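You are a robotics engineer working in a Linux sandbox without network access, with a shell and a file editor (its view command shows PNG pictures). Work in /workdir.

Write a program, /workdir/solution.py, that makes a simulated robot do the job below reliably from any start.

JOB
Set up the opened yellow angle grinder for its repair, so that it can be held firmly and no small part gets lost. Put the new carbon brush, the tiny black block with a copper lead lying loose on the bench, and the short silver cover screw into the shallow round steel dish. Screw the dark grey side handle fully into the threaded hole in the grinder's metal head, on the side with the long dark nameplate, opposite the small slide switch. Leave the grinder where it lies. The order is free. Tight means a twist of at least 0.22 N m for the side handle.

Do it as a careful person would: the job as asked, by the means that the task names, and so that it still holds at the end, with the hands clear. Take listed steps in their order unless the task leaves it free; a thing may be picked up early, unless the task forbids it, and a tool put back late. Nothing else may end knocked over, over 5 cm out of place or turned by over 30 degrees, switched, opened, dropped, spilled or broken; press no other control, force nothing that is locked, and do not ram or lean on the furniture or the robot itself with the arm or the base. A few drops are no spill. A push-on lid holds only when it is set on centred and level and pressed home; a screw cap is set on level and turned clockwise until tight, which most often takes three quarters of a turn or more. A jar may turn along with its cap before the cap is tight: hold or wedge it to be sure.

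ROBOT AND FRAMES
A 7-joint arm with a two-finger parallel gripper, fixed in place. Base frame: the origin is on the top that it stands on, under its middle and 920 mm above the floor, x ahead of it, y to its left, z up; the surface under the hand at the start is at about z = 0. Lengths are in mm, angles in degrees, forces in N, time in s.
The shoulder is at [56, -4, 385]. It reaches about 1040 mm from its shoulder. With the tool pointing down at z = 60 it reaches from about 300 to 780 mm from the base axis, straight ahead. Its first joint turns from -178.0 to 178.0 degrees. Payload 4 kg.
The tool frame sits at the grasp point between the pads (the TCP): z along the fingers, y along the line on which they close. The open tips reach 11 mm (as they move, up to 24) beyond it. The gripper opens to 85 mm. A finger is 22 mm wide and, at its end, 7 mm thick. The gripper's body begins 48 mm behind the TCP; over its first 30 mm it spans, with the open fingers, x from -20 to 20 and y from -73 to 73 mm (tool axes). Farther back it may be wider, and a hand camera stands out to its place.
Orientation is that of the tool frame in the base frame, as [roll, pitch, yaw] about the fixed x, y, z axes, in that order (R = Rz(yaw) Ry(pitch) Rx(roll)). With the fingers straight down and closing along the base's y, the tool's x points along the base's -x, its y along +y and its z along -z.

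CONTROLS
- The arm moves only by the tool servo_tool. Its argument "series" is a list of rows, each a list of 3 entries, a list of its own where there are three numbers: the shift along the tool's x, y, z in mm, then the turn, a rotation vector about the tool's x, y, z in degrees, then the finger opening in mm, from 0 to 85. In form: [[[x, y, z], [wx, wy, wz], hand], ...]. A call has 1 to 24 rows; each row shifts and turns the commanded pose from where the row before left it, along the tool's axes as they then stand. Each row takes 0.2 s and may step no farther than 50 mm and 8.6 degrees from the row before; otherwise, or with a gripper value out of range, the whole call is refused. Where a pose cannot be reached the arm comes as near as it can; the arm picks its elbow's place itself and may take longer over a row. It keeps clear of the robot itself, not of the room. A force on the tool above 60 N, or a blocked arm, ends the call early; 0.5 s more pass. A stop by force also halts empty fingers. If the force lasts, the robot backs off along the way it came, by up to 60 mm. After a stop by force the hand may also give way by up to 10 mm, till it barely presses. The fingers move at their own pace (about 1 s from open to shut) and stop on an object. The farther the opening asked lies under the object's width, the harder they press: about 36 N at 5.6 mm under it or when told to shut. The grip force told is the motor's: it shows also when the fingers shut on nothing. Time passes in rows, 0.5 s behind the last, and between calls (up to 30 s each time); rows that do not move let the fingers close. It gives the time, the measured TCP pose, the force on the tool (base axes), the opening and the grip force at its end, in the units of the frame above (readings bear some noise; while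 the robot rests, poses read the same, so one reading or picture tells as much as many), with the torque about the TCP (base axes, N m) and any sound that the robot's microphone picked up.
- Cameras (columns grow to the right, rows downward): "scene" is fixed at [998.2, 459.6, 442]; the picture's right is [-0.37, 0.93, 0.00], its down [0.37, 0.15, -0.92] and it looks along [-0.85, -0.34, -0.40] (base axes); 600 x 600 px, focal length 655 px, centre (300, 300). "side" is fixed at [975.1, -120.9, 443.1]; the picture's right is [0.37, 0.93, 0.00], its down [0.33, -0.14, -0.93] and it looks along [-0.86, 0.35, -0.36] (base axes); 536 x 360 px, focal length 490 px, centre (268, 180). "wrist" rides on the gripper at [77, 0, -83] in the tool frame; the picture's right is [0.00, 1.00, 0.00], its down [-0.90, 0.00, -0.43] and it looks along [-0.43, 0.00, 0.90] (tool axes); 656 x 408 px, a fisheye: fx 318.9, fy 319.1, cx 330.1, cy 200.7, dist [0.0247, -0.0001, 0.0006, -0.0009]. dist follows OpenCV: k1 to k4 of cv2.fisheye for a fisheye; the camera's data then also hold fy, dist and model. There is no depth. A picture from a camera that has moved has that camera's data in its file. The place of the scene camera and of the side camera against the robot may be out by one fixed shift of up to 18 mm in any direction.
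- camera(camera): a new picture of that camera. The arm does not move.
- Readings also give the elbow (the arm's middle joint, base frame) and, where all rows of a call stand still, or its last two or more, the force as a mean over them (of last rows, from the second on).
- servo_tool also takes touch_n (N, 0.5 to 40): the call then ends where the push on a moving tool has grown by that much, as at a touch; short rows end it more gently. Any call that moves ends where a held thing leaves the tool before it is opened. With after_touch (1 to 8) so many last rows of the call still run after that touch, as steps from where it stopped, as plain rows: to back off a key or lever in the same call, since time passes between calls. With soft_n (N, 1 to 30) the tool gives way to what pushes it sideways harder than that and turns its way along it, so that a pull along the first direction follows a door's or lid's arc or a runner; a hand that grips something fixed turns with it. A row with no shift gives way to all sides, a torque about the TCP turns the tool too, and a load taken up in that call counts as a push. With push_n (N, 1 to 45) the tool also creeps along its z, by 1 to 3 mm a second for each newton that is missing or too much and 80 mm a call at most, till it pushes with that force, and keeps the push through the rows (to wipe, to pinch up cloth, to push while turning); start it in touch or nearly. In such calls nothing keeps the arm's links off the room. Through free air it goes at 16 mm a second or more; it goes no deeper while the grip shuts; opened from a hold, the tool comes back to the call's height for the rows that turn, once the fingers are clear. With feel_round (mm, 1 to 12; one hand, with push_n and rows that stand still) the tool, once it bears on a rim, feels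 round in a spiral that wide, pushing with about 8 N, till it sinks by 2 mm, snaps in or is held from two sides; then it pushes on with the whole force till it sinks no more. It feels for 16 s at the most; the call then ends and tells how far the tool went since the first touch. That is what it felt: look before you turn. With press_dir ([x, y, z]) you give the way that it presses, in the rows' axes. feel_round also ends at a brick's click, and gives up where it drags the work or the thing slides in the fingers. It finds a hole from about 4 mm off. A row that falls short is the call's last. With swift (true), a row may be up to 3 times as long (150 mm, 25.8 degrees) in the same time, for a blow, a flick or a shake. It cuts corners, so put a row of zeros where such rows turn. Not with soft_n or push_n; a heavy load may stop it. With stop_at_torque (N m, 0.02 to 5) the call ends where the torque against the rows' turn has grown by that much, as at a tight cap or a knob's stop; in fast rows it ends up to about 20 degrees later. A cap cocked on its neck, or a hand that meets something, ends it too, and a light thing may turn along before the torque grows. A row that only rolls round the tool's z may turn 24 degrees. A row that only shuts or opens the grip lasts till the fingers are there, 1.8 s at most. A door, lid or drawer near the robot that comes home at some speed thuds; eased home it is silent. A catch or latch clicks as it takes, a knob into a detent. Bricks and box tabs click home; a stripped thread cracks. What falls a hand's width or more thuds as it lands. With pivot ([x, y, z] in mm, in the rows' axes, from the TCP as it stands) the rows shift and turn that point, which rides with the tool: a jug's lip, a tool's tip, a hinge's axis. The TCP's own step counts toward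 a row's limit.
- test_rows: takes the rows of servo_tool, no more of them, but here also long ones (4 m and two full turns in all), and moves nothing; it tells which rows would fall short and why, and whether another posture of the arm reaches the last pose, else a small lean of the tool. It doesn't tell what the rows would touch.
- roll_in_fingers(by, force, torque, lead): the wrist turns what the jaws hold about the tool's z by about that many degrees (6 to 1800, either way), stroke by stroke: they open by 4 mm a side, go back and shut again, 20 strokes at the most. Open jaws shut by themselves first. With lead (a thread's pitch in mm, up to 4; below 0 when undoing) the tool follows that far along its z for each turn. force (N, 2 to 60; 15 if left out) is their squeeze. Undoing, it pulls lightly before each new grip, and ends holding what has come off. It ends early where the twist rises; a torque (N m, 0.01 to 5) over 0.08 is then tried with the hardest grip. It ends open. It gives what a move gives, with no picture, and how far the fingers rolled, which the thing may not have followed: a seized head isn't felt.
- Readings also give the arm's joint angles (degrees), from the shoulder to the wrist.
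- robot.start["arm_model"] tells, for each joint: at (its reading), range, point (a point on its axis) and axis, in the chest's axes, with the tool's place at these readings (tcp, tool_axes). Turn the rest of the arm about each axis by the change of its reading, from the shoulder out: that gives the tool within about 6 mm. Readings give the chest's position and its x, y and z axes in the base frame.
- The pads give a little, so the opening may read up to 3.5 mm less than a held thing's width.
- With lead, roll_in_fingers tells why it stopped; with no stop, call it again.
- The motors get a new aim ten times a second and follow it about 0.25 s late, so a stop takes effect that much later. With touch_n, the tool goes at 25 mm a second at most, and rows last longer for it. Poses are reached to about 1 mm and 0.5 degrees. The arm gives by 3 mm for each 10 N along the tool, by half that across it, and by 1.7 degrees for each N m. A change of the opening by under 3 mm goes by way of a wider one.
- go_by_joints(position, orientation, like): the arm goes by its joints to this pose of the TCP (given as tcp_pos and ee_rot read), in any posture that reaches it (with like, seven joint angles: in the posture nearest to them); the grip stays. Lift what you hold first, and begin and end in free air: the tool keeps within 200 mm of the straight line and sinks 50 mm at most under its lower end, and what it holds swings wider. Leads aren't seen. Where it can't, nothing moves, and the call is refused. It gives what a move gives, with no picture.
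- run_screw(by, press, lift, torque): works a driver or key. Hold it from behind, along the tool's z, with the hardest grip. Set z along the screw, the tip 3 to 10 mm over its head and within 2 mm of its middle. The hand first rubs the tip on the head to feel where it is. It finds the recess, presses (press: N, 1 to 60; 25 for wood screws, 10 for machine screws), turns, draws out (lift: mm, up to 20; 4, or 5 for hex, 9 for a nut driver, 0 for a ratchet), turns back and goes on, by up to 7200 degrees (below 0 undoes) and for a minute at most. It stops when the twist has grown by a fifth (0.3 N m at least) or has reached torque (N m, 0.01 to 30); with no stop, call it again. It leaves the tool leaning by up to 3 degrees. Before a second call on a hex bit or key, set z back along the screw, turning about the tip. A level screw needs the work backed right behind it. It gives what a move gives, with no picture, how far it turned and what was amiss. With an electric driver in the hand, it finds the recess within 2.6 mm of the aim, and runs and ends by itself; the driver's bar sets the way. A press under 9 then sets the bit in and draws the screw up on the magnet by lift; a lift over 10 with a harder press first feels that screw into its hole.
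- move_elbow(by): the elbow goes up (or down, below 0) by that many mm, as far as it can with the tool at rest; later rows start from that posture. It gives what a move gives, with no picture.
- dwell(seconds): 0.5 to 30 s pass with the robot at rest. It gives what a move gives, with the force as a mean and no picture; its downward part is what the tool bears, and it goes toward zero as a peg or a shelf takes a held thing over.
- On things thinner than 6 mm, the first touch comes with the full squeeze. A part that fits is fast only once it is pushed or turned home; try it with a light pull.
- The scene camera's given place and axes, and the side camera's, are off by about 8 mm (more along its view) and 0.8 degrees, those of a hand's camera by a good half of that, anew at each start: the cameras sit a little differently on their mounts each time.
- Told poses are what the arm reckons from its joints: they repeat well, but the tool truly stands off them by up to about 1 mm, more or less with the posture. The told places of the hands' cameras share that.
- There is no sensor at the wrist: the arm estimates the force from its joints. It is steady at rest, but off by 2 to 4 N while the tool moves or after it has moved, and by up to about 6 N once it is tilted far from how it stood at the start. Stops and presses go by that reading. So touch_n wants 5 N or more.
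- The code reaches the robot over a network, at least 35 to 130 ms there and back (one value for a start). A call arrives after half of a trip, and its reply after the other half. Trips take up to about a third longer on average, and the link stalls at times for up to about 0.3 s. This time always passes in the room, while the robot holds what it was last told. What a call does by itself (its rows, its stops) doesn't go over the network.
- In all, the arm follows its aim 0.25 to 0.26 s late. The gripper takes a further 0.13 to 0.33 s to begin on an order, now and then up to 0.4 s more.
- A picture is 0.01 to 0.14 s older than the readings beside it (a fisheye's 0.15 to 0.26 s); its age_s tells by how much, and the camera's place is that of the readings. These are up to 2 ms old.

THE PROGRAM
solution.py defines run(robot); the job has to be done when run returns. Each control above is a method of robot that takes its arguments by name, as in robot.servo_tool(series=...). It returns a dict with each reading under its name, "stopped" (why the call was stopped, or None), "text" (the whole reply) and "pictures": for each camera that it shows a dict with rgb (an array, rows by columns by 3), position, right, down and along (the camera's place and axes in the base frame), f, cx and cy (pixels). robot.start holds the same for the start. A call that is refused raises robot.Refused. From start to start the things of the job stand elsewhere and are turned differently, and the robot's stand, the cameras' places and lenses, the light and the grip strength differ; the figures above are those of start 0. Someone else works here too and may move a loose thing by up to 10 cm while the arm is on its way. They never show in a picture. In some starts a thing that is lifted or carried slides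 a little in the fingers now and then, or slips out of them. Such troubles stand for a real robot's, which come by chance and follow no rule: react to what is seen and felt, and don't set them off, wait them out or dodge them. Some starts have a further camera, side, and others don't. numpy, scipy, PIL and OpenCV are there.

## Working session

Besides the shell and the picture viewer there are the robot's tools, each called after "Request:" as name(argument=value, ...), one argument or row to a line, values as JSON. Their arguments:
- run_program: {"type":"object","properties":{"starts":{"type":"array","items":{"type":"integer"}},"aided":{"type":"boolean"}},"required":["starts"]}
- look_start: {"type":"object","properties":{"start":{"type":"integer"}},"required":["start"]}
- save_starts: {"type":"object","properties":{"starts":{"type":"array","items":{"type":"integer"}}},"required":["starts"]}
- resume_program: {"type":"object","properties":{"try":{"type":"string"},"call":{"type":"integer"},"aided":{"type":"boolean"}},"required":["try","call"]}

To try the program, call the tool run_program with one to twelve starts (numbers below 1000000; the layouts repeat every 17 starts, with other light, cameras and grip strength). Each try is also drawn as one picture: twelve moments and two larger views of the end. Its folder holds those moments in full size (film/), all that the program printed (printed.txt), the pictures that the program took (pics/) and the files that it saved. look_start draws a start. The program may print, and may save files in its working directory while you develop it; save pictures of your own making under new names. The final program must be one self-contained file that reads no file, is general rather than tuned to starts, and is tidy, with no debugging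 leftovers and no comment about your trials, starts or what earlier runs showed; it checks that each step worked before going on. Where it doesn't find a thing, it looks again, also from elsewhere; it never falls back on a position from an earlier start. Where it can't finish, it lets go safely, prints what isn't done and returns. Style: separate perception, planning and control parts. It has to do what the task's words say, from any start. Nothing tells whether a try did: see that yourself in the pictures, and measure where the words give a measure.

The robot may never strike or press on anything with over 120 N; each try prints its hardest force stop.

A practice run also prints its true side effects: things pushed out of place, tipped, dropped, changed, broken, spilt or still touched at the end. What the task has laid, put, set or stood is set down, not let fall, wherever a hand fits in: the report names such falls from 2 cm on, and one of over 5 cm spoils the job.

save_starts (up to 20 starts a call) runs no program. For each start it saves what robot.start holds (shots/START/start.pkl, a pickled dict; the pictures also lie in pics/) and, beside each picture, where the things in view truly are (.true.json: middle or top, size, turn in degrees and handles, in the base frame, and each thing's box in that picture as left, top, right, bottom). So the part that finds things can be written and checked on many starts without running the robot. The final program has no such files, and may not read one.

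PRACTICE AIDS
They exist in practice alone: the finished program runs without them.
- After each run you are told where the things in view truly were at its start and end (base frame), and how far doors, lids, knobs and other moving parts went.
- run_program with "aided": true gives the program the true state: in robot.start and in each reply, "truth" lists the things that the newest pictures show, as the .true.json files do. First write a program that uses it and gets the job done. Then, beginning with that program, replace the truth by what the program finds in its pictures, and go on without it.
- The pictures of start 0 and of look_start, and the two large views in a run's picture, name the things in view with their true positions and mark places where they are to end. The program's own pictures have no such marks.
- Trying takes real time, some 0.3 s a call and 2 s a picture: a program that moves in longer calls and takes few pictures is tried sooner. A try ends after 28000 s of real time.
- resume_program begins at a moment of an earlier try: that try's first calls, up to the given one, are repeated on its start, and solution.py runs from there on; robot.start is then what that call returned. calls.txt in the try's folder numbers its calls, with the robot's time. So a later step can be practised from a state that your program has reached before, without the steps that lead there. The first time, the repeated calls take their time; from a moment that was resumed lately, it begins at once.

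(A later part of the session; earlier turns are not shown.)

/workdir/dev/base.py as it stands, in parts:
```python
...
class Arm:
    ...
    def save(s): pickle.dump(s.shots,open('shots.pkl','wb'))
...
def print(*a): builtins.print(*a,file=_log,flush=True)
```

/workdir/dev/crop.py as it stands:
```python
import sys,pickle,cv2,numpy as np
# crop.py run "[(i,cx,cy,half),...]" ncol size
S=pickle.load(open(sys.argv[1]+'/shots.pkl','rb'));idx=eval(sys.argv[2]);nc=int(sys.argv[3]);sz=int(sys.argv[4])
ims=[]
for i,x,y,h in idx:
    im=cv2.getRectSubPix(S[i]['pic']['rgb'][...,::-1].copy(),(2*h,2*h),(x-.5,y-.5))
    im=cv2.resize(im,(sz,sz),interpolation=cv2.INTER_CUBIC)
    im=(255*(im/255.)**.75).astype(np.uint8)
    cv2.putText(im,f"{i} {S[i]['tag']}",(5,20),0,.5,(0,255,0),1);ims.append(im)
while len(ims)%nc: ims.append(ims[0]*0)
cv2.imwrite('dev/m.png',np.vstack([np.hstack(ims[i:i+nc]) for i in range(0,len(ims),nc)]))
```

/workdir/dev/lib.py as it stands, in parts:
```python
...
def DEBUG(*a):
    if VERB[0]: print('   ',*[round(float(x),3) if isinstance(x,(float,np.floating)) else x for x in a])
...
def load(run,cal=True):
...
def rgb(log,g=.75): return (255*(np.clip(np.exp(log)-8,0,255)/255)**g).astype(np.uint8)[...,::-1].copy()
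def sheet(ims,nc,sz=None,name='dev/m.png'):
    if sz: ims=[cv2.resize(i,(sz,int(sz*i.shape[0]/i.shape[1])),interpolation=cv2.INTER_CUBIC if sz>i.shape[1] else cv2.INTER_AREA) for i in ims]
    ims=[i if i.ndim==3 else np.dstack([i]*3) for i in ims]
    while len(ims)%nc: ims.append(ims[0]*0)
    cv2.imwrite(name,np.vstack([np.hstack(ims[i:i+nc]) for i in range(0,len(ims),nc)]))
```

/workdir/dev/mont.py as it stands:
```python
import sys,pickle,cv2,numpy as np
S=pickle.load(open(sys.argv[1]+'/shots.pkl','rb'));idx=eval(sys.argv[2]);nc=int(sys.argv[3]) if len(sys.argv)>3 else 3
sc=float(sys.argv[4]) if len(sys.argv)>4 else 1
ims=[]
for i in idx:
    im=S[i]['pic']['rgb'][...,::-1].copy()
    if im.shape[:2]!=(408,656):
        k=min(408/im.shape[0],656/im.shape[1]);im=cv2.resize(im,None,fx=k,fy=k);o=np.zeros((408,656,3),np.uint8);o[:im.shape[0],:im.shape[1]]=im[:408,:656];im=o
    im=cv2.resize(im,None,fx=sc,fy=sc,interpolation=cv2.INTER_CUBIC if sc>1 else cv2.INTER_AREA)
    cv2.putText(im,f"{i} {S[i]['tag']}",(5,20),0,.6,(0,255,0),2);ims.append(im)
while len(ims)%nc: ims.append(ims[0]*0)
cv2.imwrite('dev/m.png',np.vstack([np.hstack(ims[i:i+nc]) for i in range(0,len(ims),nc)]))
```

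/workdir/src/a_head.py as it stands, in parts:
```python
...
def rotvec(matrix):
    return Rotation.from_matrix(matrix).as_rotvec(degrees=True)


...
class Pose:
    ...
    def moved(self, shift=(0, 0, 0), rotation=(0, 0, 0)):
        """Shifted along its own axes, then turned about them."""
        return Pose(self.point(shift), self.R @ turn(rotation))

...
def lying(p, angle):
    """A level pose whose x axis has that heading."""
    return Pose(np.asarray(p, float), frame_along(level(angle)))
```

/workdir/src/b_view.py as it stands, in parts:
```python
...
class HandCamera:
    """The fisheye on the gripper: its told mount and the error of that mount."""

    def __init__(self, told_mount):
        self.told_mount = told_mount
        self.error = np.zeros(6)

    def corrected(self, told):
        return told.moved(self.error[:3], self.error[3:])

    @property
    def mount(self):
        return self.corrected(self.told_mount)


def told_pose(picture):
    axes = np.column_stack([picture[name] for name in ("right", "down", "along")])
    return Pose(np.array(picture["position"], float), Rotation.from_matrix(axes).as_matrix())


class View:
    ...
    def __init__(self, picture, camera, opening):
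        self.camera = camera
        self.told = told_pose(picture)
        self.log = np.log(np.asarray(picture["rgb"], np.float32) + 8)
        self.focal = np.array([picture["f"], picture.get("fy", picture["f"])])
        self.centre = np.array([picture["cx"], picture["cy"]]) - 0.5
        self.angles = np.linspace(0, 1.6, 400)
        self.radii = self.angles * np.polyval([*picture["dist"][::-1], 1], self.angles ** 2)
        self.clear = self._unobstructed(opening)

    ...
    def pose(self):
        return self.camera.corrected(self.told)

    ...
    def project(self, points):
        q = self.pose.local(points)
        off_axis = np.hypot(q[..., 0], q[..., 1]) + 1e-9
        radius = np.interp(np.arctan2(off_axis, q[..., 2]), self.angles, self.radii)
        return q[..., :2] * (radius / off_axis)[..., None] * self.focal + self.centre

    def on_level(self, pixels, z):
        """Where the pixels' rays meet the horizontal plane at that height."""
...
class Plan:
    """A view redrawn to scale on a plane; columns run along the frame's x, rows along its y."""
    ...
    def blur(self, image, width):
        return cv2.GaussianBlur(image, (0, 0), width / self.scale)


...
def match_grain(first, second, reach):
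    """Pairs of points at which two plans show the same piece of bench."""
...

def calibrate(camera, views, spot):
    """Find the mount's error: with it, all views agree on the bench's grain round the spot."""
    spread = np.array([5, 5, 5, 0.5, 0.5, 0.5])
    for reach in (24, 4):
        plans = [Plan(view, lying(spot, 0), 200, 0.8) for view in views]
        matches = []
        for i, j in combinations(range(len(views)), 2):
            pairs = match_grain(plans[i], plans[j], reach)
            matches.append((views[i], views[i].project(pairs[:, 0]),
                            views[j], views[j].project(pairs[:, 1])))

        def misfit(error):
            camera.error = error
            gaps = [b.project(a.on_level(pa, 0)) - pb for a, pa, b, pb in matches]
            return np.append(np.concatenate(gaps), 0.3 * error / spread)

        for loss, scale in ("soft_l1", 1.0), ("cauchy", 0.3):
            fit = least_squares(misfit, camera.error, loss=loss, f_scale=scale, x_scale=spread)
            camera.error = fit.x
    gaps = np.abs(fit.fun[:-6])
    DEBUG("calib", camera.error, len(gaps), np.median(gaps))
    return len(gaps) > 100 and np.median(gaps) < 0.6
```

View /workdir/dev/m.png

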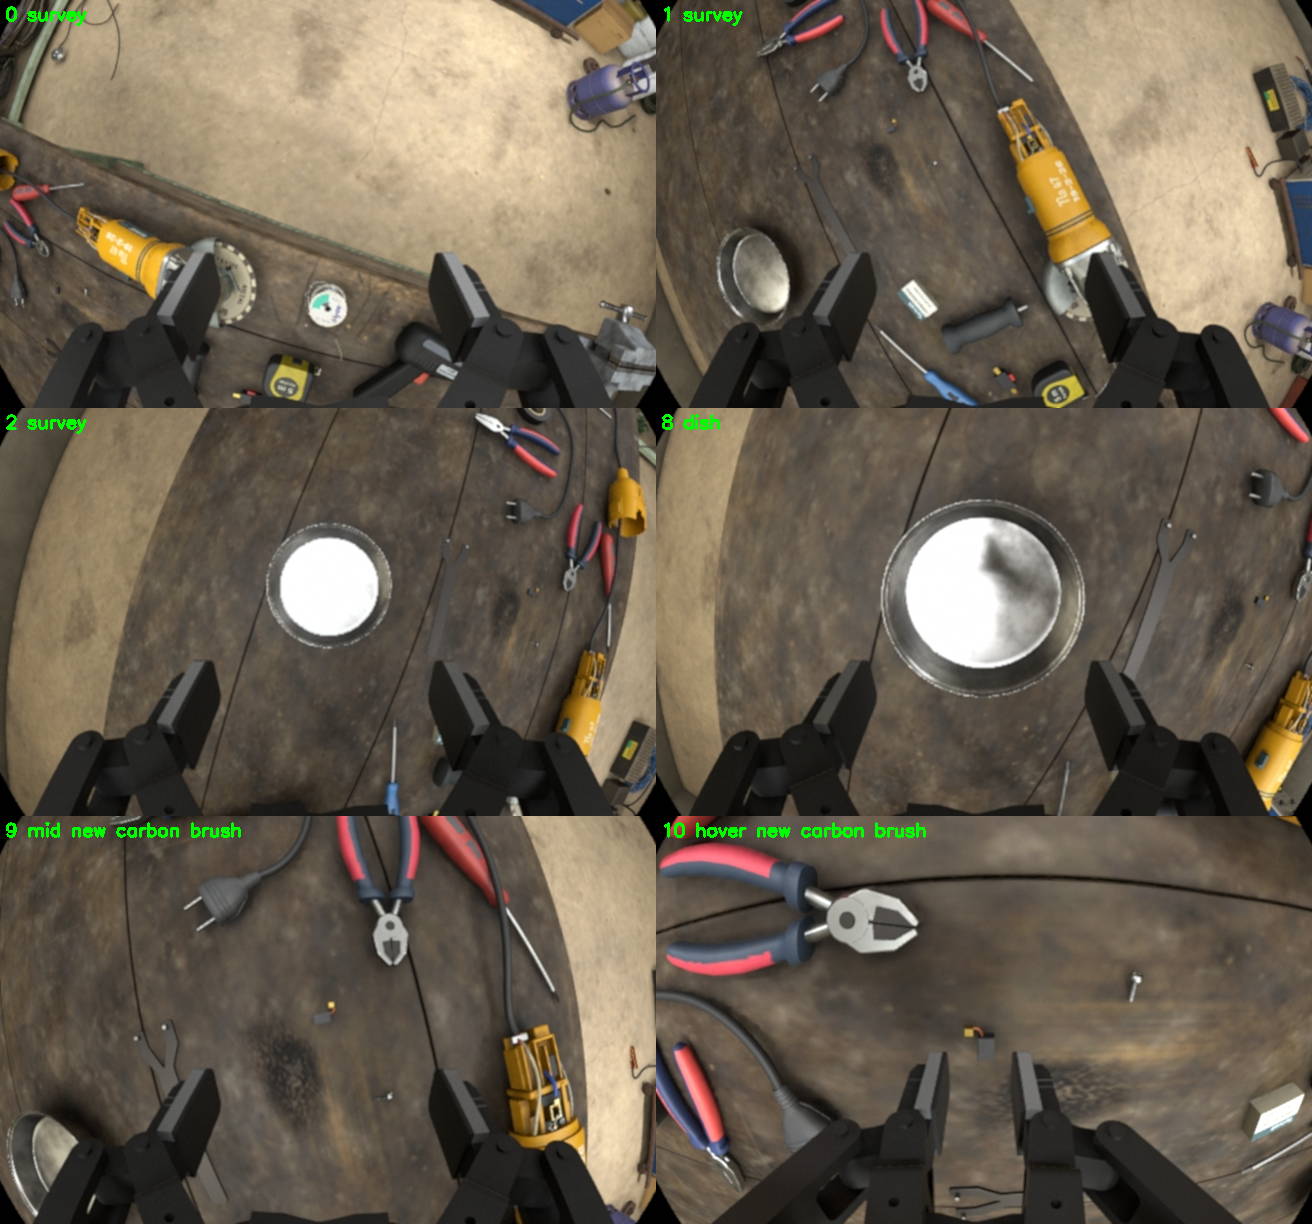

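```bash
cd /workdir && python3 -c "
import json,glob,pickle
for s in range(20):
    T={}
    for f in glob.glob(f'shots/{s}/pics/*.true.json'):
        d=json.load(open(f))
        for t in (d if isinstance(d,list) else d.get('things',[])):
            T[t['name']]=t
    e=pickle.load(open(f'shots/{s}/start.pkl','rb'))
    print(s,[ (tuple(round(x) for x in T[n]['centre'][:2]),round(T[n].get('yaw',0))) if n in T else None for n in ('new carbon brush','cover screw','side handle','angle grinder','steel parts dish')],e['tcp_pos'],list(e['pictures']))
"; rm -f dev/m.png; python3 dev/mont.py runs/010_start8 "[23,24,25,27,29,31]" 2 1
```

```text
0 [((544, 309), 45), ((513, 237), 45), ((340, 98), 45), ((521, 70), 135), ((159, 340), -157)] [459.0, 23.5, 351.4] ['scene', 'wrist', 'side']
1 [((544, 309), 45), ((513, 237), 45), ((340, 98), 45), ((521, 70), 135), ((192, 375), -161)] [540.6, -54.4, 339.3] ['scene', 'wrist', 'side']
2 [((544, 309), 45), ((513, 237), 45), ((340, 98), 45), ((521, 70), 135), ((175, 352), -3)] [403.6, 315.3, 308.8] ['scene', 'wrist', 'side']
3 [((544, 309), 45), ((513, 237), 45), ((340, 98), 45), ((521, 70), 135), ((126, 283), 26)] [350.8, 360.3, 258.1] ['scene', 'wrist', 'side']
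4 [((544, 309), 45), ((513, 237), 45), None, ((521, 70), 135), ((268, 442), 51)] [527.6, -182.5, 313.5] ['scene', 'wrist', 'side']
5 [((544, 309), 45), ((513, 237), 45), None, ((521, 70), 135), ((170, 327), 164)] [496.7, -220.8, 363.1] ['scene', 'wrist', 'side']
6 [((544, 309), 45), ((513, 237), 45), ((340, 98), 45), None, ((139, 296), -151)] [216.3, 391.1, 277.1] ['scene', 'wrist', 'side']
7 [((544, 309), 45), ((513, 237), 45), ((340, 98), 45), ((521, 70), 135), ((126, 274), 29)] [303.1, 351.4, 266.1] ['scene', 'wrist', 'side']
8 [((544, 309), 45), ((513, 237), 45), ((340, 98), 45), ((521, 70), 135), ((180, 363), -95)] [524.1, 87.0, 339.4] ['scene', 'wrist', 'side']
9 [((544, 309), 45), ((513, 237), 45), ((340, 98), 45), ((521, 70), 135), ((195, 373), -73)] [510.9, 247.5, 256.3] ['scene', 'wrist', 'side']
10 [((580, 344), 45), ((548, 272), 45), ((376, 133), 45), ((556, 105), 135), ((164, 345), -148)] [432.0, 329.9, 337.5] ['scene', 'wrist', 'side']
11 [((544, 309), 45), ((513, 237), 45), ((340, 98), 45), ((521, 70), 135), ((155, 300), -24)] [409.6, 314.8, 361.7] ['scene', 'wrist', 'side']
12 [((544, 309), 45), ((513, 237), 45), ((340, 98), 45), ((521, 70), 135), ((124, 268), -154)] [459.8, 6.6, 361.4] ['scene', 'wrist', 'side']
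13 [((544, 309), 45), ((513, 237), 45), None, None, ((201, 376), 172)] [204.2, 411.6, 333.7] ['scene', 'wrist', 'side']
14 [((580, 344), 45), ((548, 272), 45), ((376, 133), 45), ((556, 105), 135), ((331, 502), 174)] [539.2, -68.8, 253.1] ['scene', 'wrist', 'side']
15 [((580, 344), 45), ((548, 272), 45), ((376, 133), 45), ((556, 105), 135), ((228, 409), -82)] [540.1, 61.4, 310.1] ['scene', 'wrist', 'side']
16 [((580, 344), 45), ((548, 272), 45), ((376, 133), 45), ((556, 105), 135), ((116, 294), 31)] [519.9, 308.5, 294.7] ['scene', 'wrist', 'side']
17 [((544, 309), 45), ((513, 237), 45), ((340, 98), 45), ((521, 70), 135), ((159, 340), -157)] [537.8, -78.4, 280.9] ['scene', 'wrist', 'side']
18 [((544, 309), 45), ((513, 237), 45), ((340, 98), 45), ((521, 70), 135), ((192, 375), -161)] [515.5, 172.0, 323.4] ['scene', 'wrist', 'side']
19 [((544, 309), 45), ((513, 237), 45), None, None, ((175, 352), -3)] [274.1, 469.5, 304.1] ['scene', 'wrist', 'side']
```

View /workdir/dev/m.png

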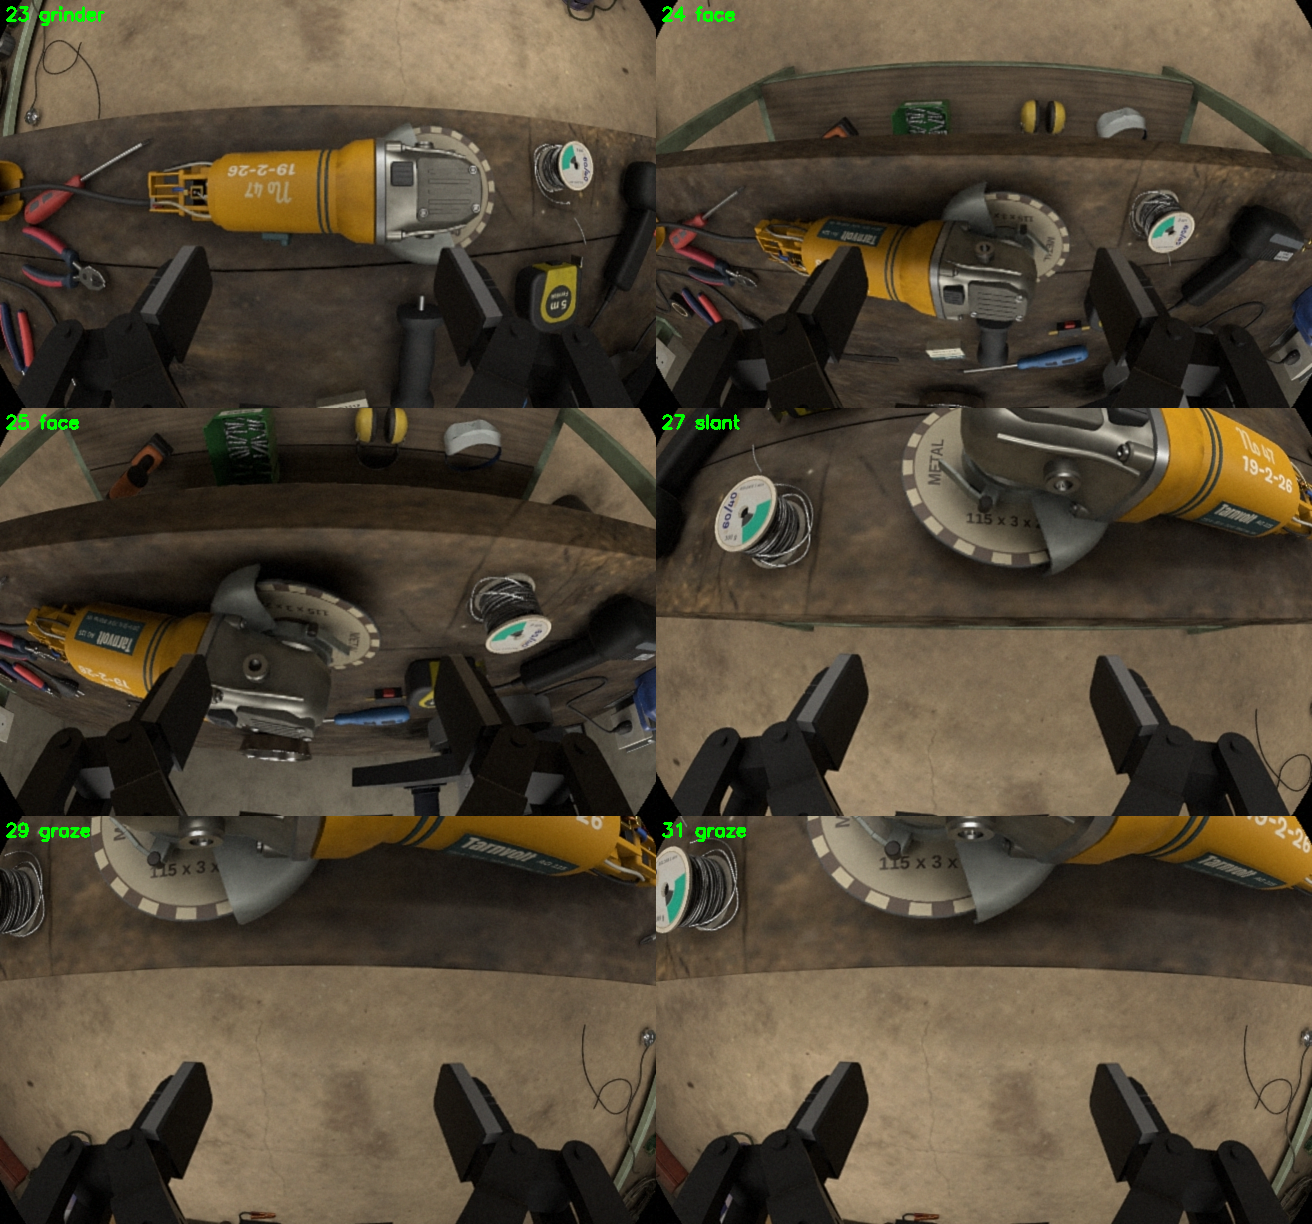

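```bash
cd /workdir && python3 -c "
import pickle
for r in ('003','004','005','006','007'):
    try:
        S=pickle.load(open('runs/%s_start0/shots.pkl'%r,'rb'));print(r,[(i,s['tag']) for i,s in enumerate(S)])
    except Exception as e: print(r,e)
"; cat dev/e3.py dev/e5.py
```

```text
003 [(0, 'pre'), (1, 'grip'), (2, 'grip'), (3, 'up'), (4, 'front'), (5, 'front'), (6, 'front')]
004 [(0, 'grip'), (1, 'front'), (2, 'tilted'), (3, '72'), (4, '71'), (5, '70'), (6, '69'), (7, '68'), (8, '67'), (9, '66'), (10, '65')]
005 [(0, 'front'), (1, '71'), (2, '70'), (3, '69'), (4, '68'), (5, '67'), (6, 'turn-30'), (7, 'turn-15'), (8, 'turn0'), (9, 'turn15'), (10, 'turn30'), (11, 'turn45'), (12, 'pull'), (13, 'pull'), (14, 'pull')]
006 [(0, 'resume'), (1, '66'), (2, '65'), (3, '64'), (4, 'back'), (5, 'turn-31'), (6, 'turn-12'), (7, 'turn7'), (8, 'turn26'), (9, 'turn45'), (10, 'pull'), (11, 'pull'), (12, 'pull'), (13, 'pull')]
007 [(0, 'back'), (1, '63'), (2, '62'), (3, '61'), (4, '60'), (5, '59'), (6, '58'), (7, 'turn-31'), (8, 'turn-12'), (9, 'turn7'), (10, 'turn26'), (11, 'turn45'), (12, 'pull'), (13, 'pull'), (14, 'pull')]
def run(robot):
    a=Arm(robot)
    u=np.array([.7071,-.7071,0]);d=-u;B=np.array([d,np.cross([0,0,1],d),[0,0,1]]).T
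    L=rot([0,12,0])
    def rep(t):
        a.grip(a.hand,2);a.show(t,B);r=a.shot(t);print('      ',len(a.shots)-1,tr(r,'side handle','side handle thread'))
    try:
        a.joints([400,150,330],down(25),[24,20,0,90,0,70,0])
        c=np.array([340.3,97.7,21])-u*6
        a.move(c+[0,0,80],down(-45)@L,60)
        a.move(c+[0,0,3],step=15)
        a.grip(0);a.grip(0,3)
        a.move(c+[0,0,170],step=25)
        H=np.array([475.4,-21.3,58.3])
        a.move(H+u*100+[0,0,130],down(45)@L);a.move(H+u*100+[0,0,130],down(135)@L)
        a.move(H+u*80+[0,0,4.7]);rep('front')
        a.swing(H,d,-45)
        a.move(a.p+d*9,step=3);rep('71')
        for i in range(4):
            a.move(a.p+d*1);rep(str(70-i))
        for i in range(6):
            a.swing(H,d,15,adv=.05,turn=4);rep('turn%d'%(15*i-30))
        for i in range(3):
            a.move(a.p-d*1.5);rep('pull')
    finally: a.save()
def run(robot):
    a=Arm(robot);a.hand=0
    u=np.array([.7071,-.7071,0]);d=-u;B=np.array([d,np.cross([0,0,1],d),[0,0,1]]).T
    L=rot([0,12,0])
    def rep(t):
        a.grip(a.hand,2);a.show(t,B);r=a.shot(t);print('      ',len(a.shots)-1,tr(r,'side handle','side handle thread'))
    try:
        H=np.array([475.4,-21.3,58.3])
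        Q=rot(d*45);a.p=H+Q@(u*57.55+[0,0,4.7]);a.R=Q@down(135)@L
        a.move(a.p+u*1.5)
        for k in range(16):
            a.grip(48)
            a.swing(H,d,-45,turn=8);rep('free%d'%k)
            a.swing(H,d,-45,turn=8)
            a.grip(0);T=[np.dot(a.last['wrist_torque'],d)];E=[]
            for i in range(6):
                a.swing(H,d,15,adv=.05,turn=5);T.append(np.dot(a.last['wrist_torque'],d));E.append(Ro.from_matrix(a.mR@a.R.T).as_rotvec(degrees=True)@d)
                if T[-1]<-.8: break
            print('stroke',k,np.array(T),np.array(E))
            if T[-1]<-.8: break
        rep('tight')
        a.grip(48);rep('open')
    finally: a.save()
```

```bash
cd /workdir && rm -f dev/m.png; python3 dev/mont.py runs/004_start0 "[0,1,2,4]" 2 1; cp dev/m.png /tmp/a.png; python3 dev/mont.py runs/008_start0 "[0,11]" 2 1; python3 -c "
import cv2,numpy as np
cv2.imwrite('dev/m.png',np.vstack([cv2.imread('/tmp/a.png'),cv2.imread('dev/m.png')]))"
```

```text
(no output)
```

View /workdir/dev/m.png

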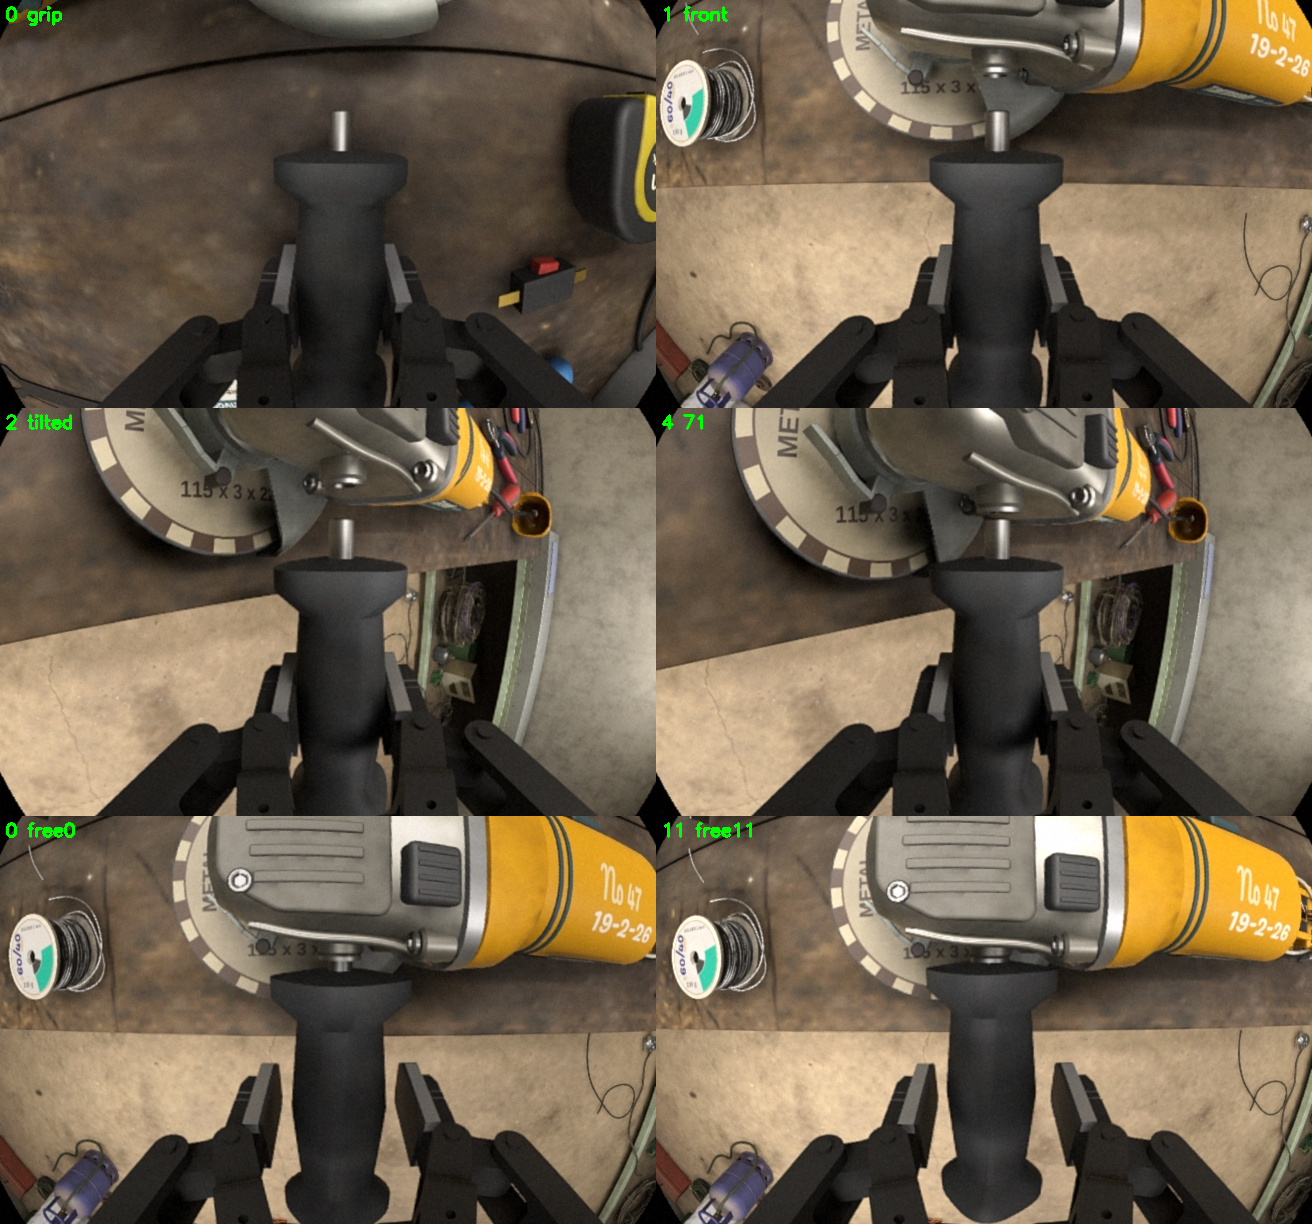

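```bash
cd /workdir && rm -f dev/m.png; python3 dev/crop.py runs/008_start0 "[(i,340,270,138) for i in range(12)]" 4 330
```

```text
(no output)
```

View /workdir/dev/m.png

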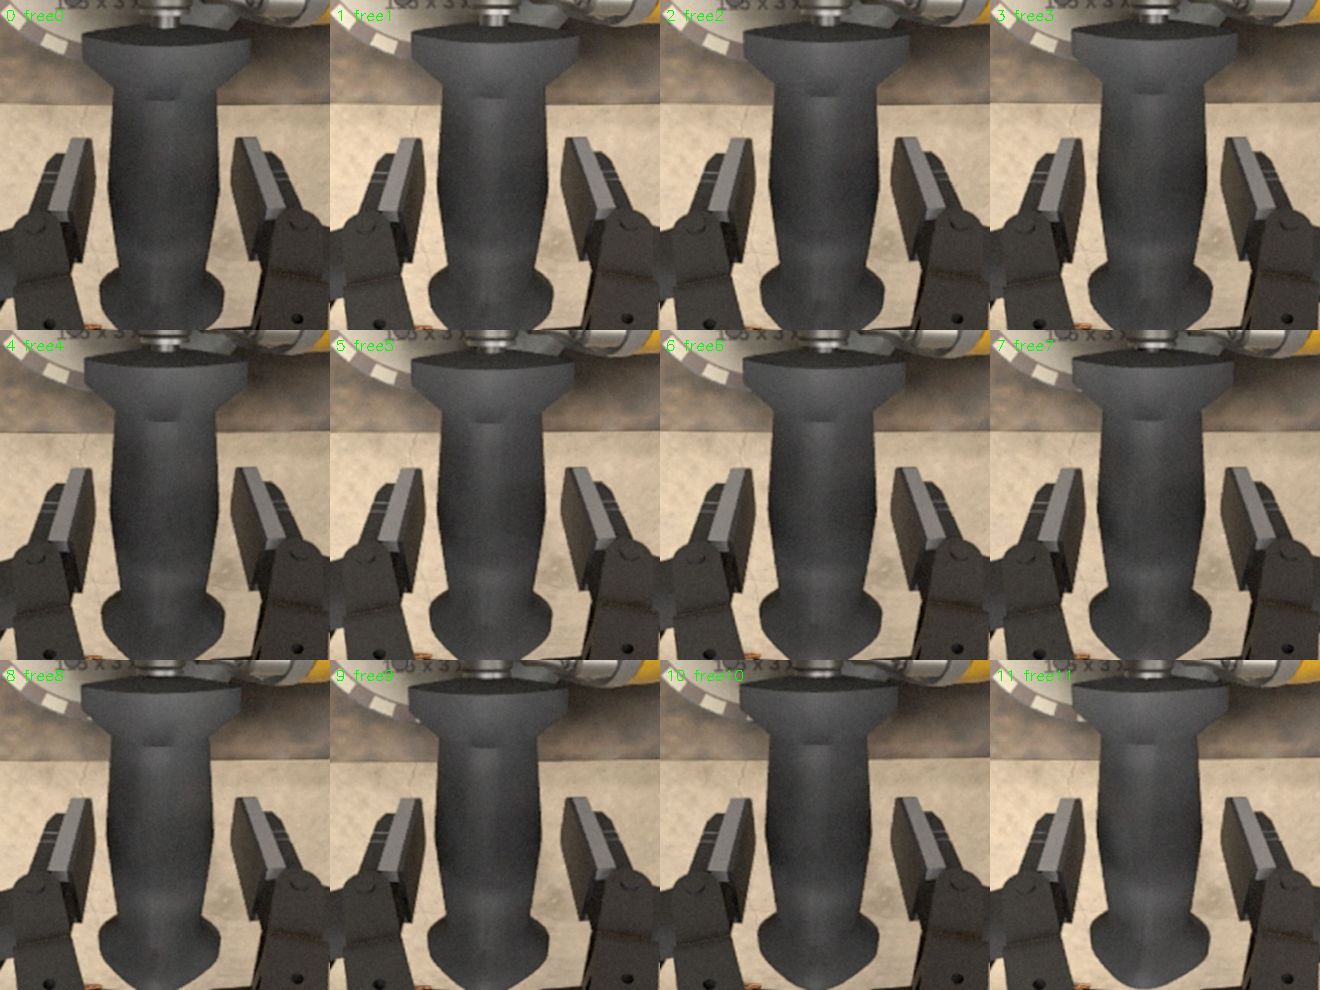

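```bash
cd /workdir && python3 - <<'E'
import re
s=open('src/b_view.py').read()
s=s.replace('''        self.told = told_pose(picture)
''','''        self.told = told_pose(picture)
        self.slack = np.zeros(6)
''')
s=s.replace('''    def corrected(self, told):
        return told.moved(self.error[:3], self.error[3:])

    @property
    def mount(self):
        return self.corrected(self.told_mount)
''','''    @property
    def mount(self):
        return self.told_mount.nudged(self.error)
''')
s=s.replace("return self.camera.corrected(self.told)","return self.told.nudged(self.camera.error + self.slack)")
i=s.index('def calibrate')
s=s[:i]+'''def robust_step(misfit, spread, noise):
    """The unknowns that best cancel a nearly linear misfit, outliers aside, and what is left."""
    start = misfit(0 * spread)
    slopes = np.column_stack([(misfit(0.1 * step) - start) / 0.1 for step in np.diag(spread)])
    left = start
    for scale in noise * np.geomspace(30, 1, 14):
        weighted = slopes.T / (scale ** 2 + left ** 2)
        solution = -np.linalg.solve(weighted @ slopes + np.eye(len(spread)), weighted @ start)
        left = start + slopes @ solution
    return solution * spread, left


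def calibrate(camera, views, spot):
    """Find the mount's error: with it, all views agree on the bench's grain round the spot."""
    spread = np.repeat([5, 0.5] + [0.2, 0.03] * len(views), 3)
    for reach in (24, 4):
        plans = [Plan(view, lying(spot, 0), 200, 0.8) for view in views]
        matches = []
        for i, j in combinations(range(len(views)), 2):
            pairs = match_grain(plans[i], plans[j], reach)
            matches.append((views[i], views[i].project(pairs[:, 0]),
                            views[j], views[j].project(pairs[:, 1])))
        so_far = camera.error

        def misfit(change):
            camera.error = so_far + change[:6]
            for view, slack in zip(views, change[6:].reshape(-1, 6)):
                view.slack = slack
            return np.concatenate([b.project(a.on_level(pa, 0)) - pb
                                   for a, pa, b, pb in matches]).ravel()

        gaps = np.abs(misfit(robust_step(misfit, spread, 0.3)[0]))
    DEBUG("calib", camera.error, len(gaps), np.median(gaps), np.std([v.slack for v in views], 0))
    return len(gaps) > 100 and np.median(gaps) < 0.6
'''
open('src/b_view.py','w').write(s)
s=open('src/a_head.py').read()
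s=s.replace('''    @property
    def axis(self):''','''    def nudged(self, change):
        return self.moved(change[:3], change[3:])

    @property
    def axis(self):''')
open('src/a_head.py','w').write(s)
E
cat > dev/t.py <<'E'
exec(open('dev/lib.py').read())
for r in ('010_start4','010_start8','010_start12','010_start14','002_start0'):
    S,cam=load('runs/'+r,False);print(r,cam.told_mount.p,rotvec(cam.told_mount.R))
    for tags in (('calib','over','small','dish'),('calib','survey','over','small','dish','brush','screw'),('calib','survey','mid','dish','grinder','placed','over','small','brush','screw','handle')):
        cam.error=np.zeros(6)
        for s in S: s['v'].slack=np.zeros(6)
        V=[s['v'] for s in S if s['tag'].split()[0] in tags and 'side' not in s['tag']]
        t=time.time();calibrate(cam,V,np.array([400,270,0.]));print(len(V),time.time()-t)
    np.save('runs/'+r+'/cal.npy',cam.error)
E
python3 dev/t.py; for i in 3 4 5 6 7 8; do cp runs/002_start0/cal.npy runs/00${i}_start0/; done
```

```text
010_start4 [ 77.1    0.03 -83.63] [-20.   -19.93  88.4 ]
    calib [ 2.85  1.38 -2.54  0.14 -0.06  0.03] 3614 0.106 [0.1  0.24 0.2  0.03 0.02 0.05]
6 1.7668533325195312
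    calib [ 2.79  1.45 -2.78  0.13 -0.04 -0.01] 7178 0.121 [0.14 0.26 0.21 0.03 0.02 0.04]
9 3.603471279144287
    calib [ 2.94  1.48 -2.44  0.13 -0.06 -0.05] 13148 0.124 [0.33 0.29 0.16 0.03 0.04 0.05]
14 6.914955377578735
010_start8 [ 76.94   0.18 -83.8 ] [-19.96 -20.01  88.38]
    calib [ 3.21  4.    6.4  -0.16 -0.01 -0.18] 2916 0.186 [0.1  0.14 0.15 0.03 0.04 0.05]
6 1.8223369121551514
    calib [ 3.03  4.1   5.96 -0.17  0.04 -0.25] 5396 0.202 [0.17 0.2  0.14 0.04 0.05 0.04]
9 3.2387166023254395
    calib [ 2.98  4.09  6.06 -0.18  0.05 -0.26] 9420 0.205 [0.15 0.22 0.15 0.04 0.04 0.03]
14 6.142359018325806
010_start12 [ 77.13  -0.15 -83.69] [-19.96 -19.97  88.36]
    calib [ 1.87 -0.64  5.09  0.   -0.29 -0.36] 3516 0.09 [0.12 0.15 0.25 0.05 0.07 0.08]
6 1.554706335067749
    calib [ 1.76 -0.38  4.29  0.03 -0.29 -0.31] 6916 0.097 [0.28 0.29 0.3  0.05 0.06 0.16]
9 3.0564727783203125
    calib [ 1.81 -0.34  4.56  0.03 -0.31 -0.32] 10900 0.096 [0.26 0.29 0.28 0.05 0.06 0.13]
14 5.678769111633301
010_start14 [ 76.99  -0.17 -83.66] [-19.9  -19.95  88.45]
    calib [-1.56 -0.88 -4.61 -0.15  0.35 -0.29] 2842 0.173 [0.2  0.12 0.14 0.04 0.05 0.08]
6 1.4292593002319336
    calib [-1.66 -0.79 -4.86 -0.19  0.38 -0.36] 5656 0.21 [0.22 0.24 0.17 0.06 0.06 0.07]
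9 2.8799901008605957
    calib [-1.58 -0.65 -4.98 -0.2   0.35 -0.36] 9464 0.212 [0.25 0.26 0.17 0.05 0.07 0.06]
14 5.887605428695679
002_start0 [ 77.03  -0.08 -83.99] [-19.98 -19.96  88.38]
    calib [-2.75 -1.52 -3.04  0.26 -0.08  0.12] 3662 0.173 [0.22 0.18 0.31 0.08 0.09 0.15]
6 1.7453036308288574
    calib [-3.5  -1.65 -2.55  0.25 -0.01  0.09] 7020 0.181 [0.35 0.42 0.45 0.1  0.09 0.14]
10 3.5351109504699707
    calib [-3.27 -1.75 -2.48  0.23 -0.02  0.15] 12990 0.168 [0.34 0.44 0.44 0.09 0.08 0.12]
18 8.957870721817017
```

```bash
cd /workdir && cat > dev/t.py <<'E'
exec(open('dev/lib.py').read())
ims=[]
for r in ('010_start8','010_start14'):
    S,cam=load('runs/'+r)
    P=[Plan(s['v'],lying([440,250,3],0),230,.7) for s in S if s['tag'] in('calib','survey')]
    L=np.array([np.where(p.seen[...,None],p.log-np.median(p.log[p.seen],0),np.nan) for p in P])
    import warnings;warnings.simplefilter('ignore')
    M=np.nan_to_num(np.nanmedian(L,0))
    ims.append(rgb(M+np.log([80,70,60])))
    w=cv2.GaussianBlur(M[...,0]-M[...,2],(0,0),1.2)
    ims.append(np.clip(128+w*350,0,255).astype(np.uint8))
sheet(ims,2)
E
rm -f dev/m.png; python3 dev/t.py
```

```text
(no output)
```

View /workdir/dev/m.png

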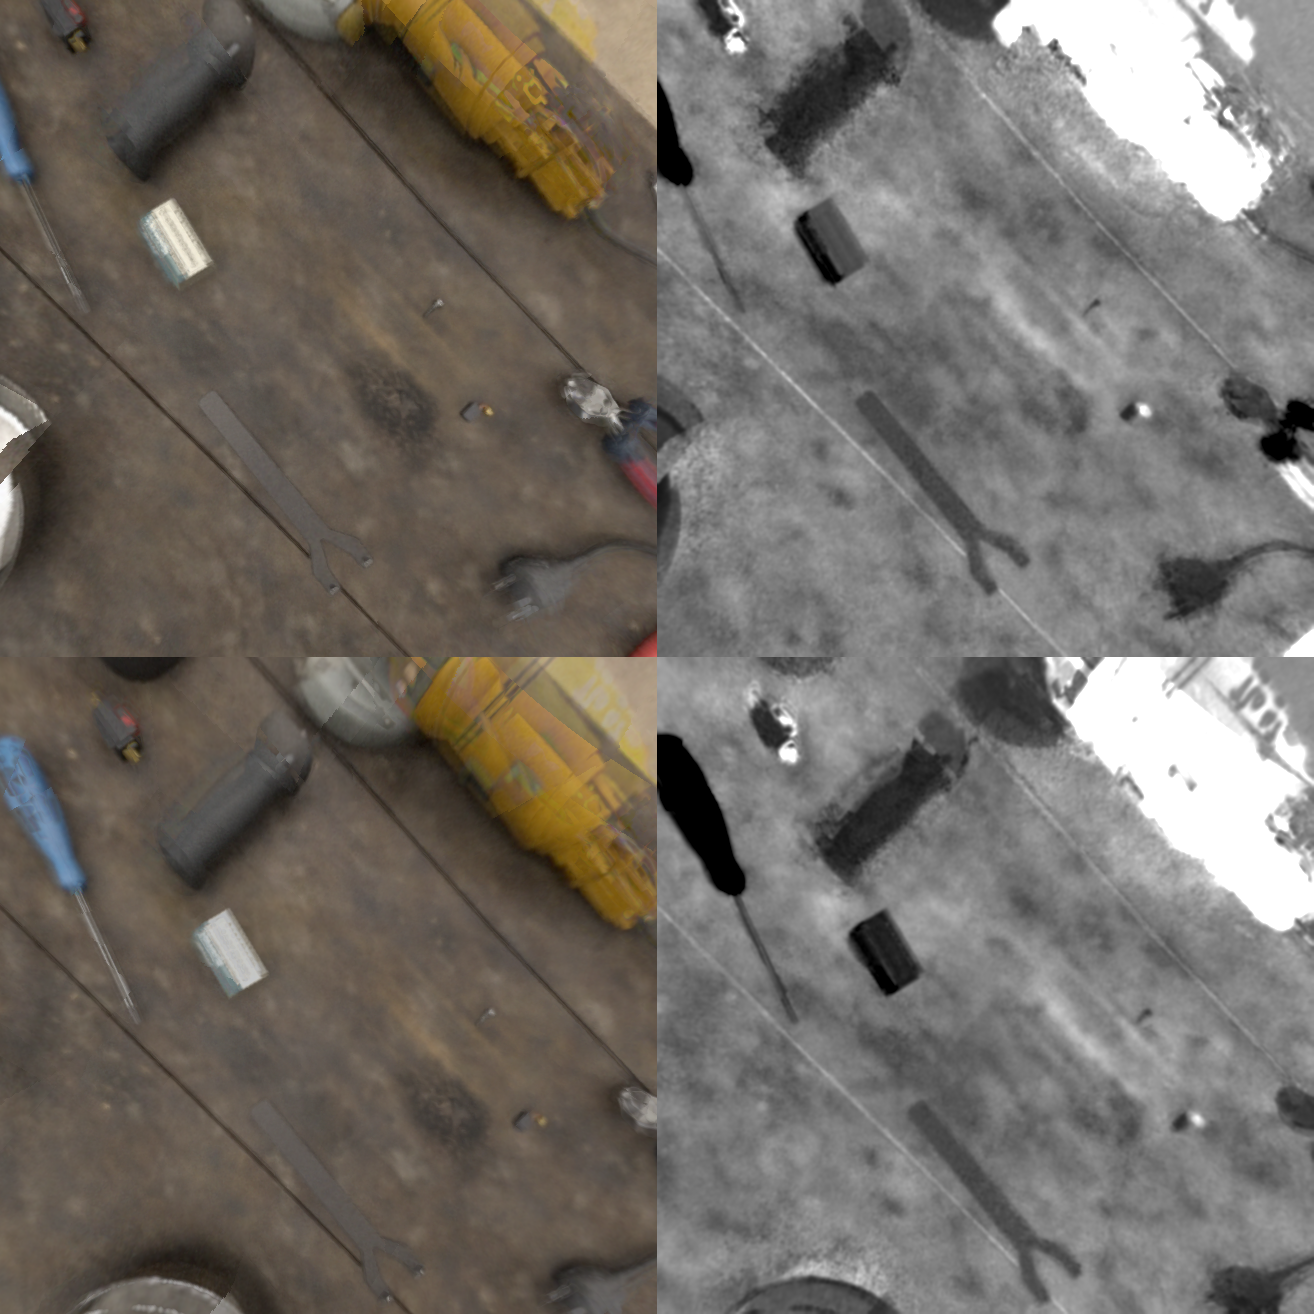

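```bash
cd /workdir && cat > dev/t.py <<'E'
exec(open('dev/lib.py').read())
ims=[]
import warnings;warnings.simplefilter('ignore')
for r in ('010_start8','010_start14'):
    S,cam=load('runs/'+r)
    for tags in (('calib',),('calib','survey')):
        P=[Plan(s['v'],lying([440,250,0],0),230,.7) for s in S if s['tag'] in tags]
        L=np.array([np.where(cv2.erode(p.seen.astype(np.uint8),np.ones((15,15)))>0,p.blur(p.log[...,2],.8)-p.blur(p.log[...,2],4),np.nan) for p in P])
        M=np.nan_to_num(np.nanvar(L,0,ddof=1));M=np.sqrt(P[0].blur(M,2.))
        ims.append(np.clip(M*2000,0,255).astype(np.uint8))
sheet(ims,2)
E
rm -f dev/m.png; python3 dev/t.py
```

```text
(no output)
```

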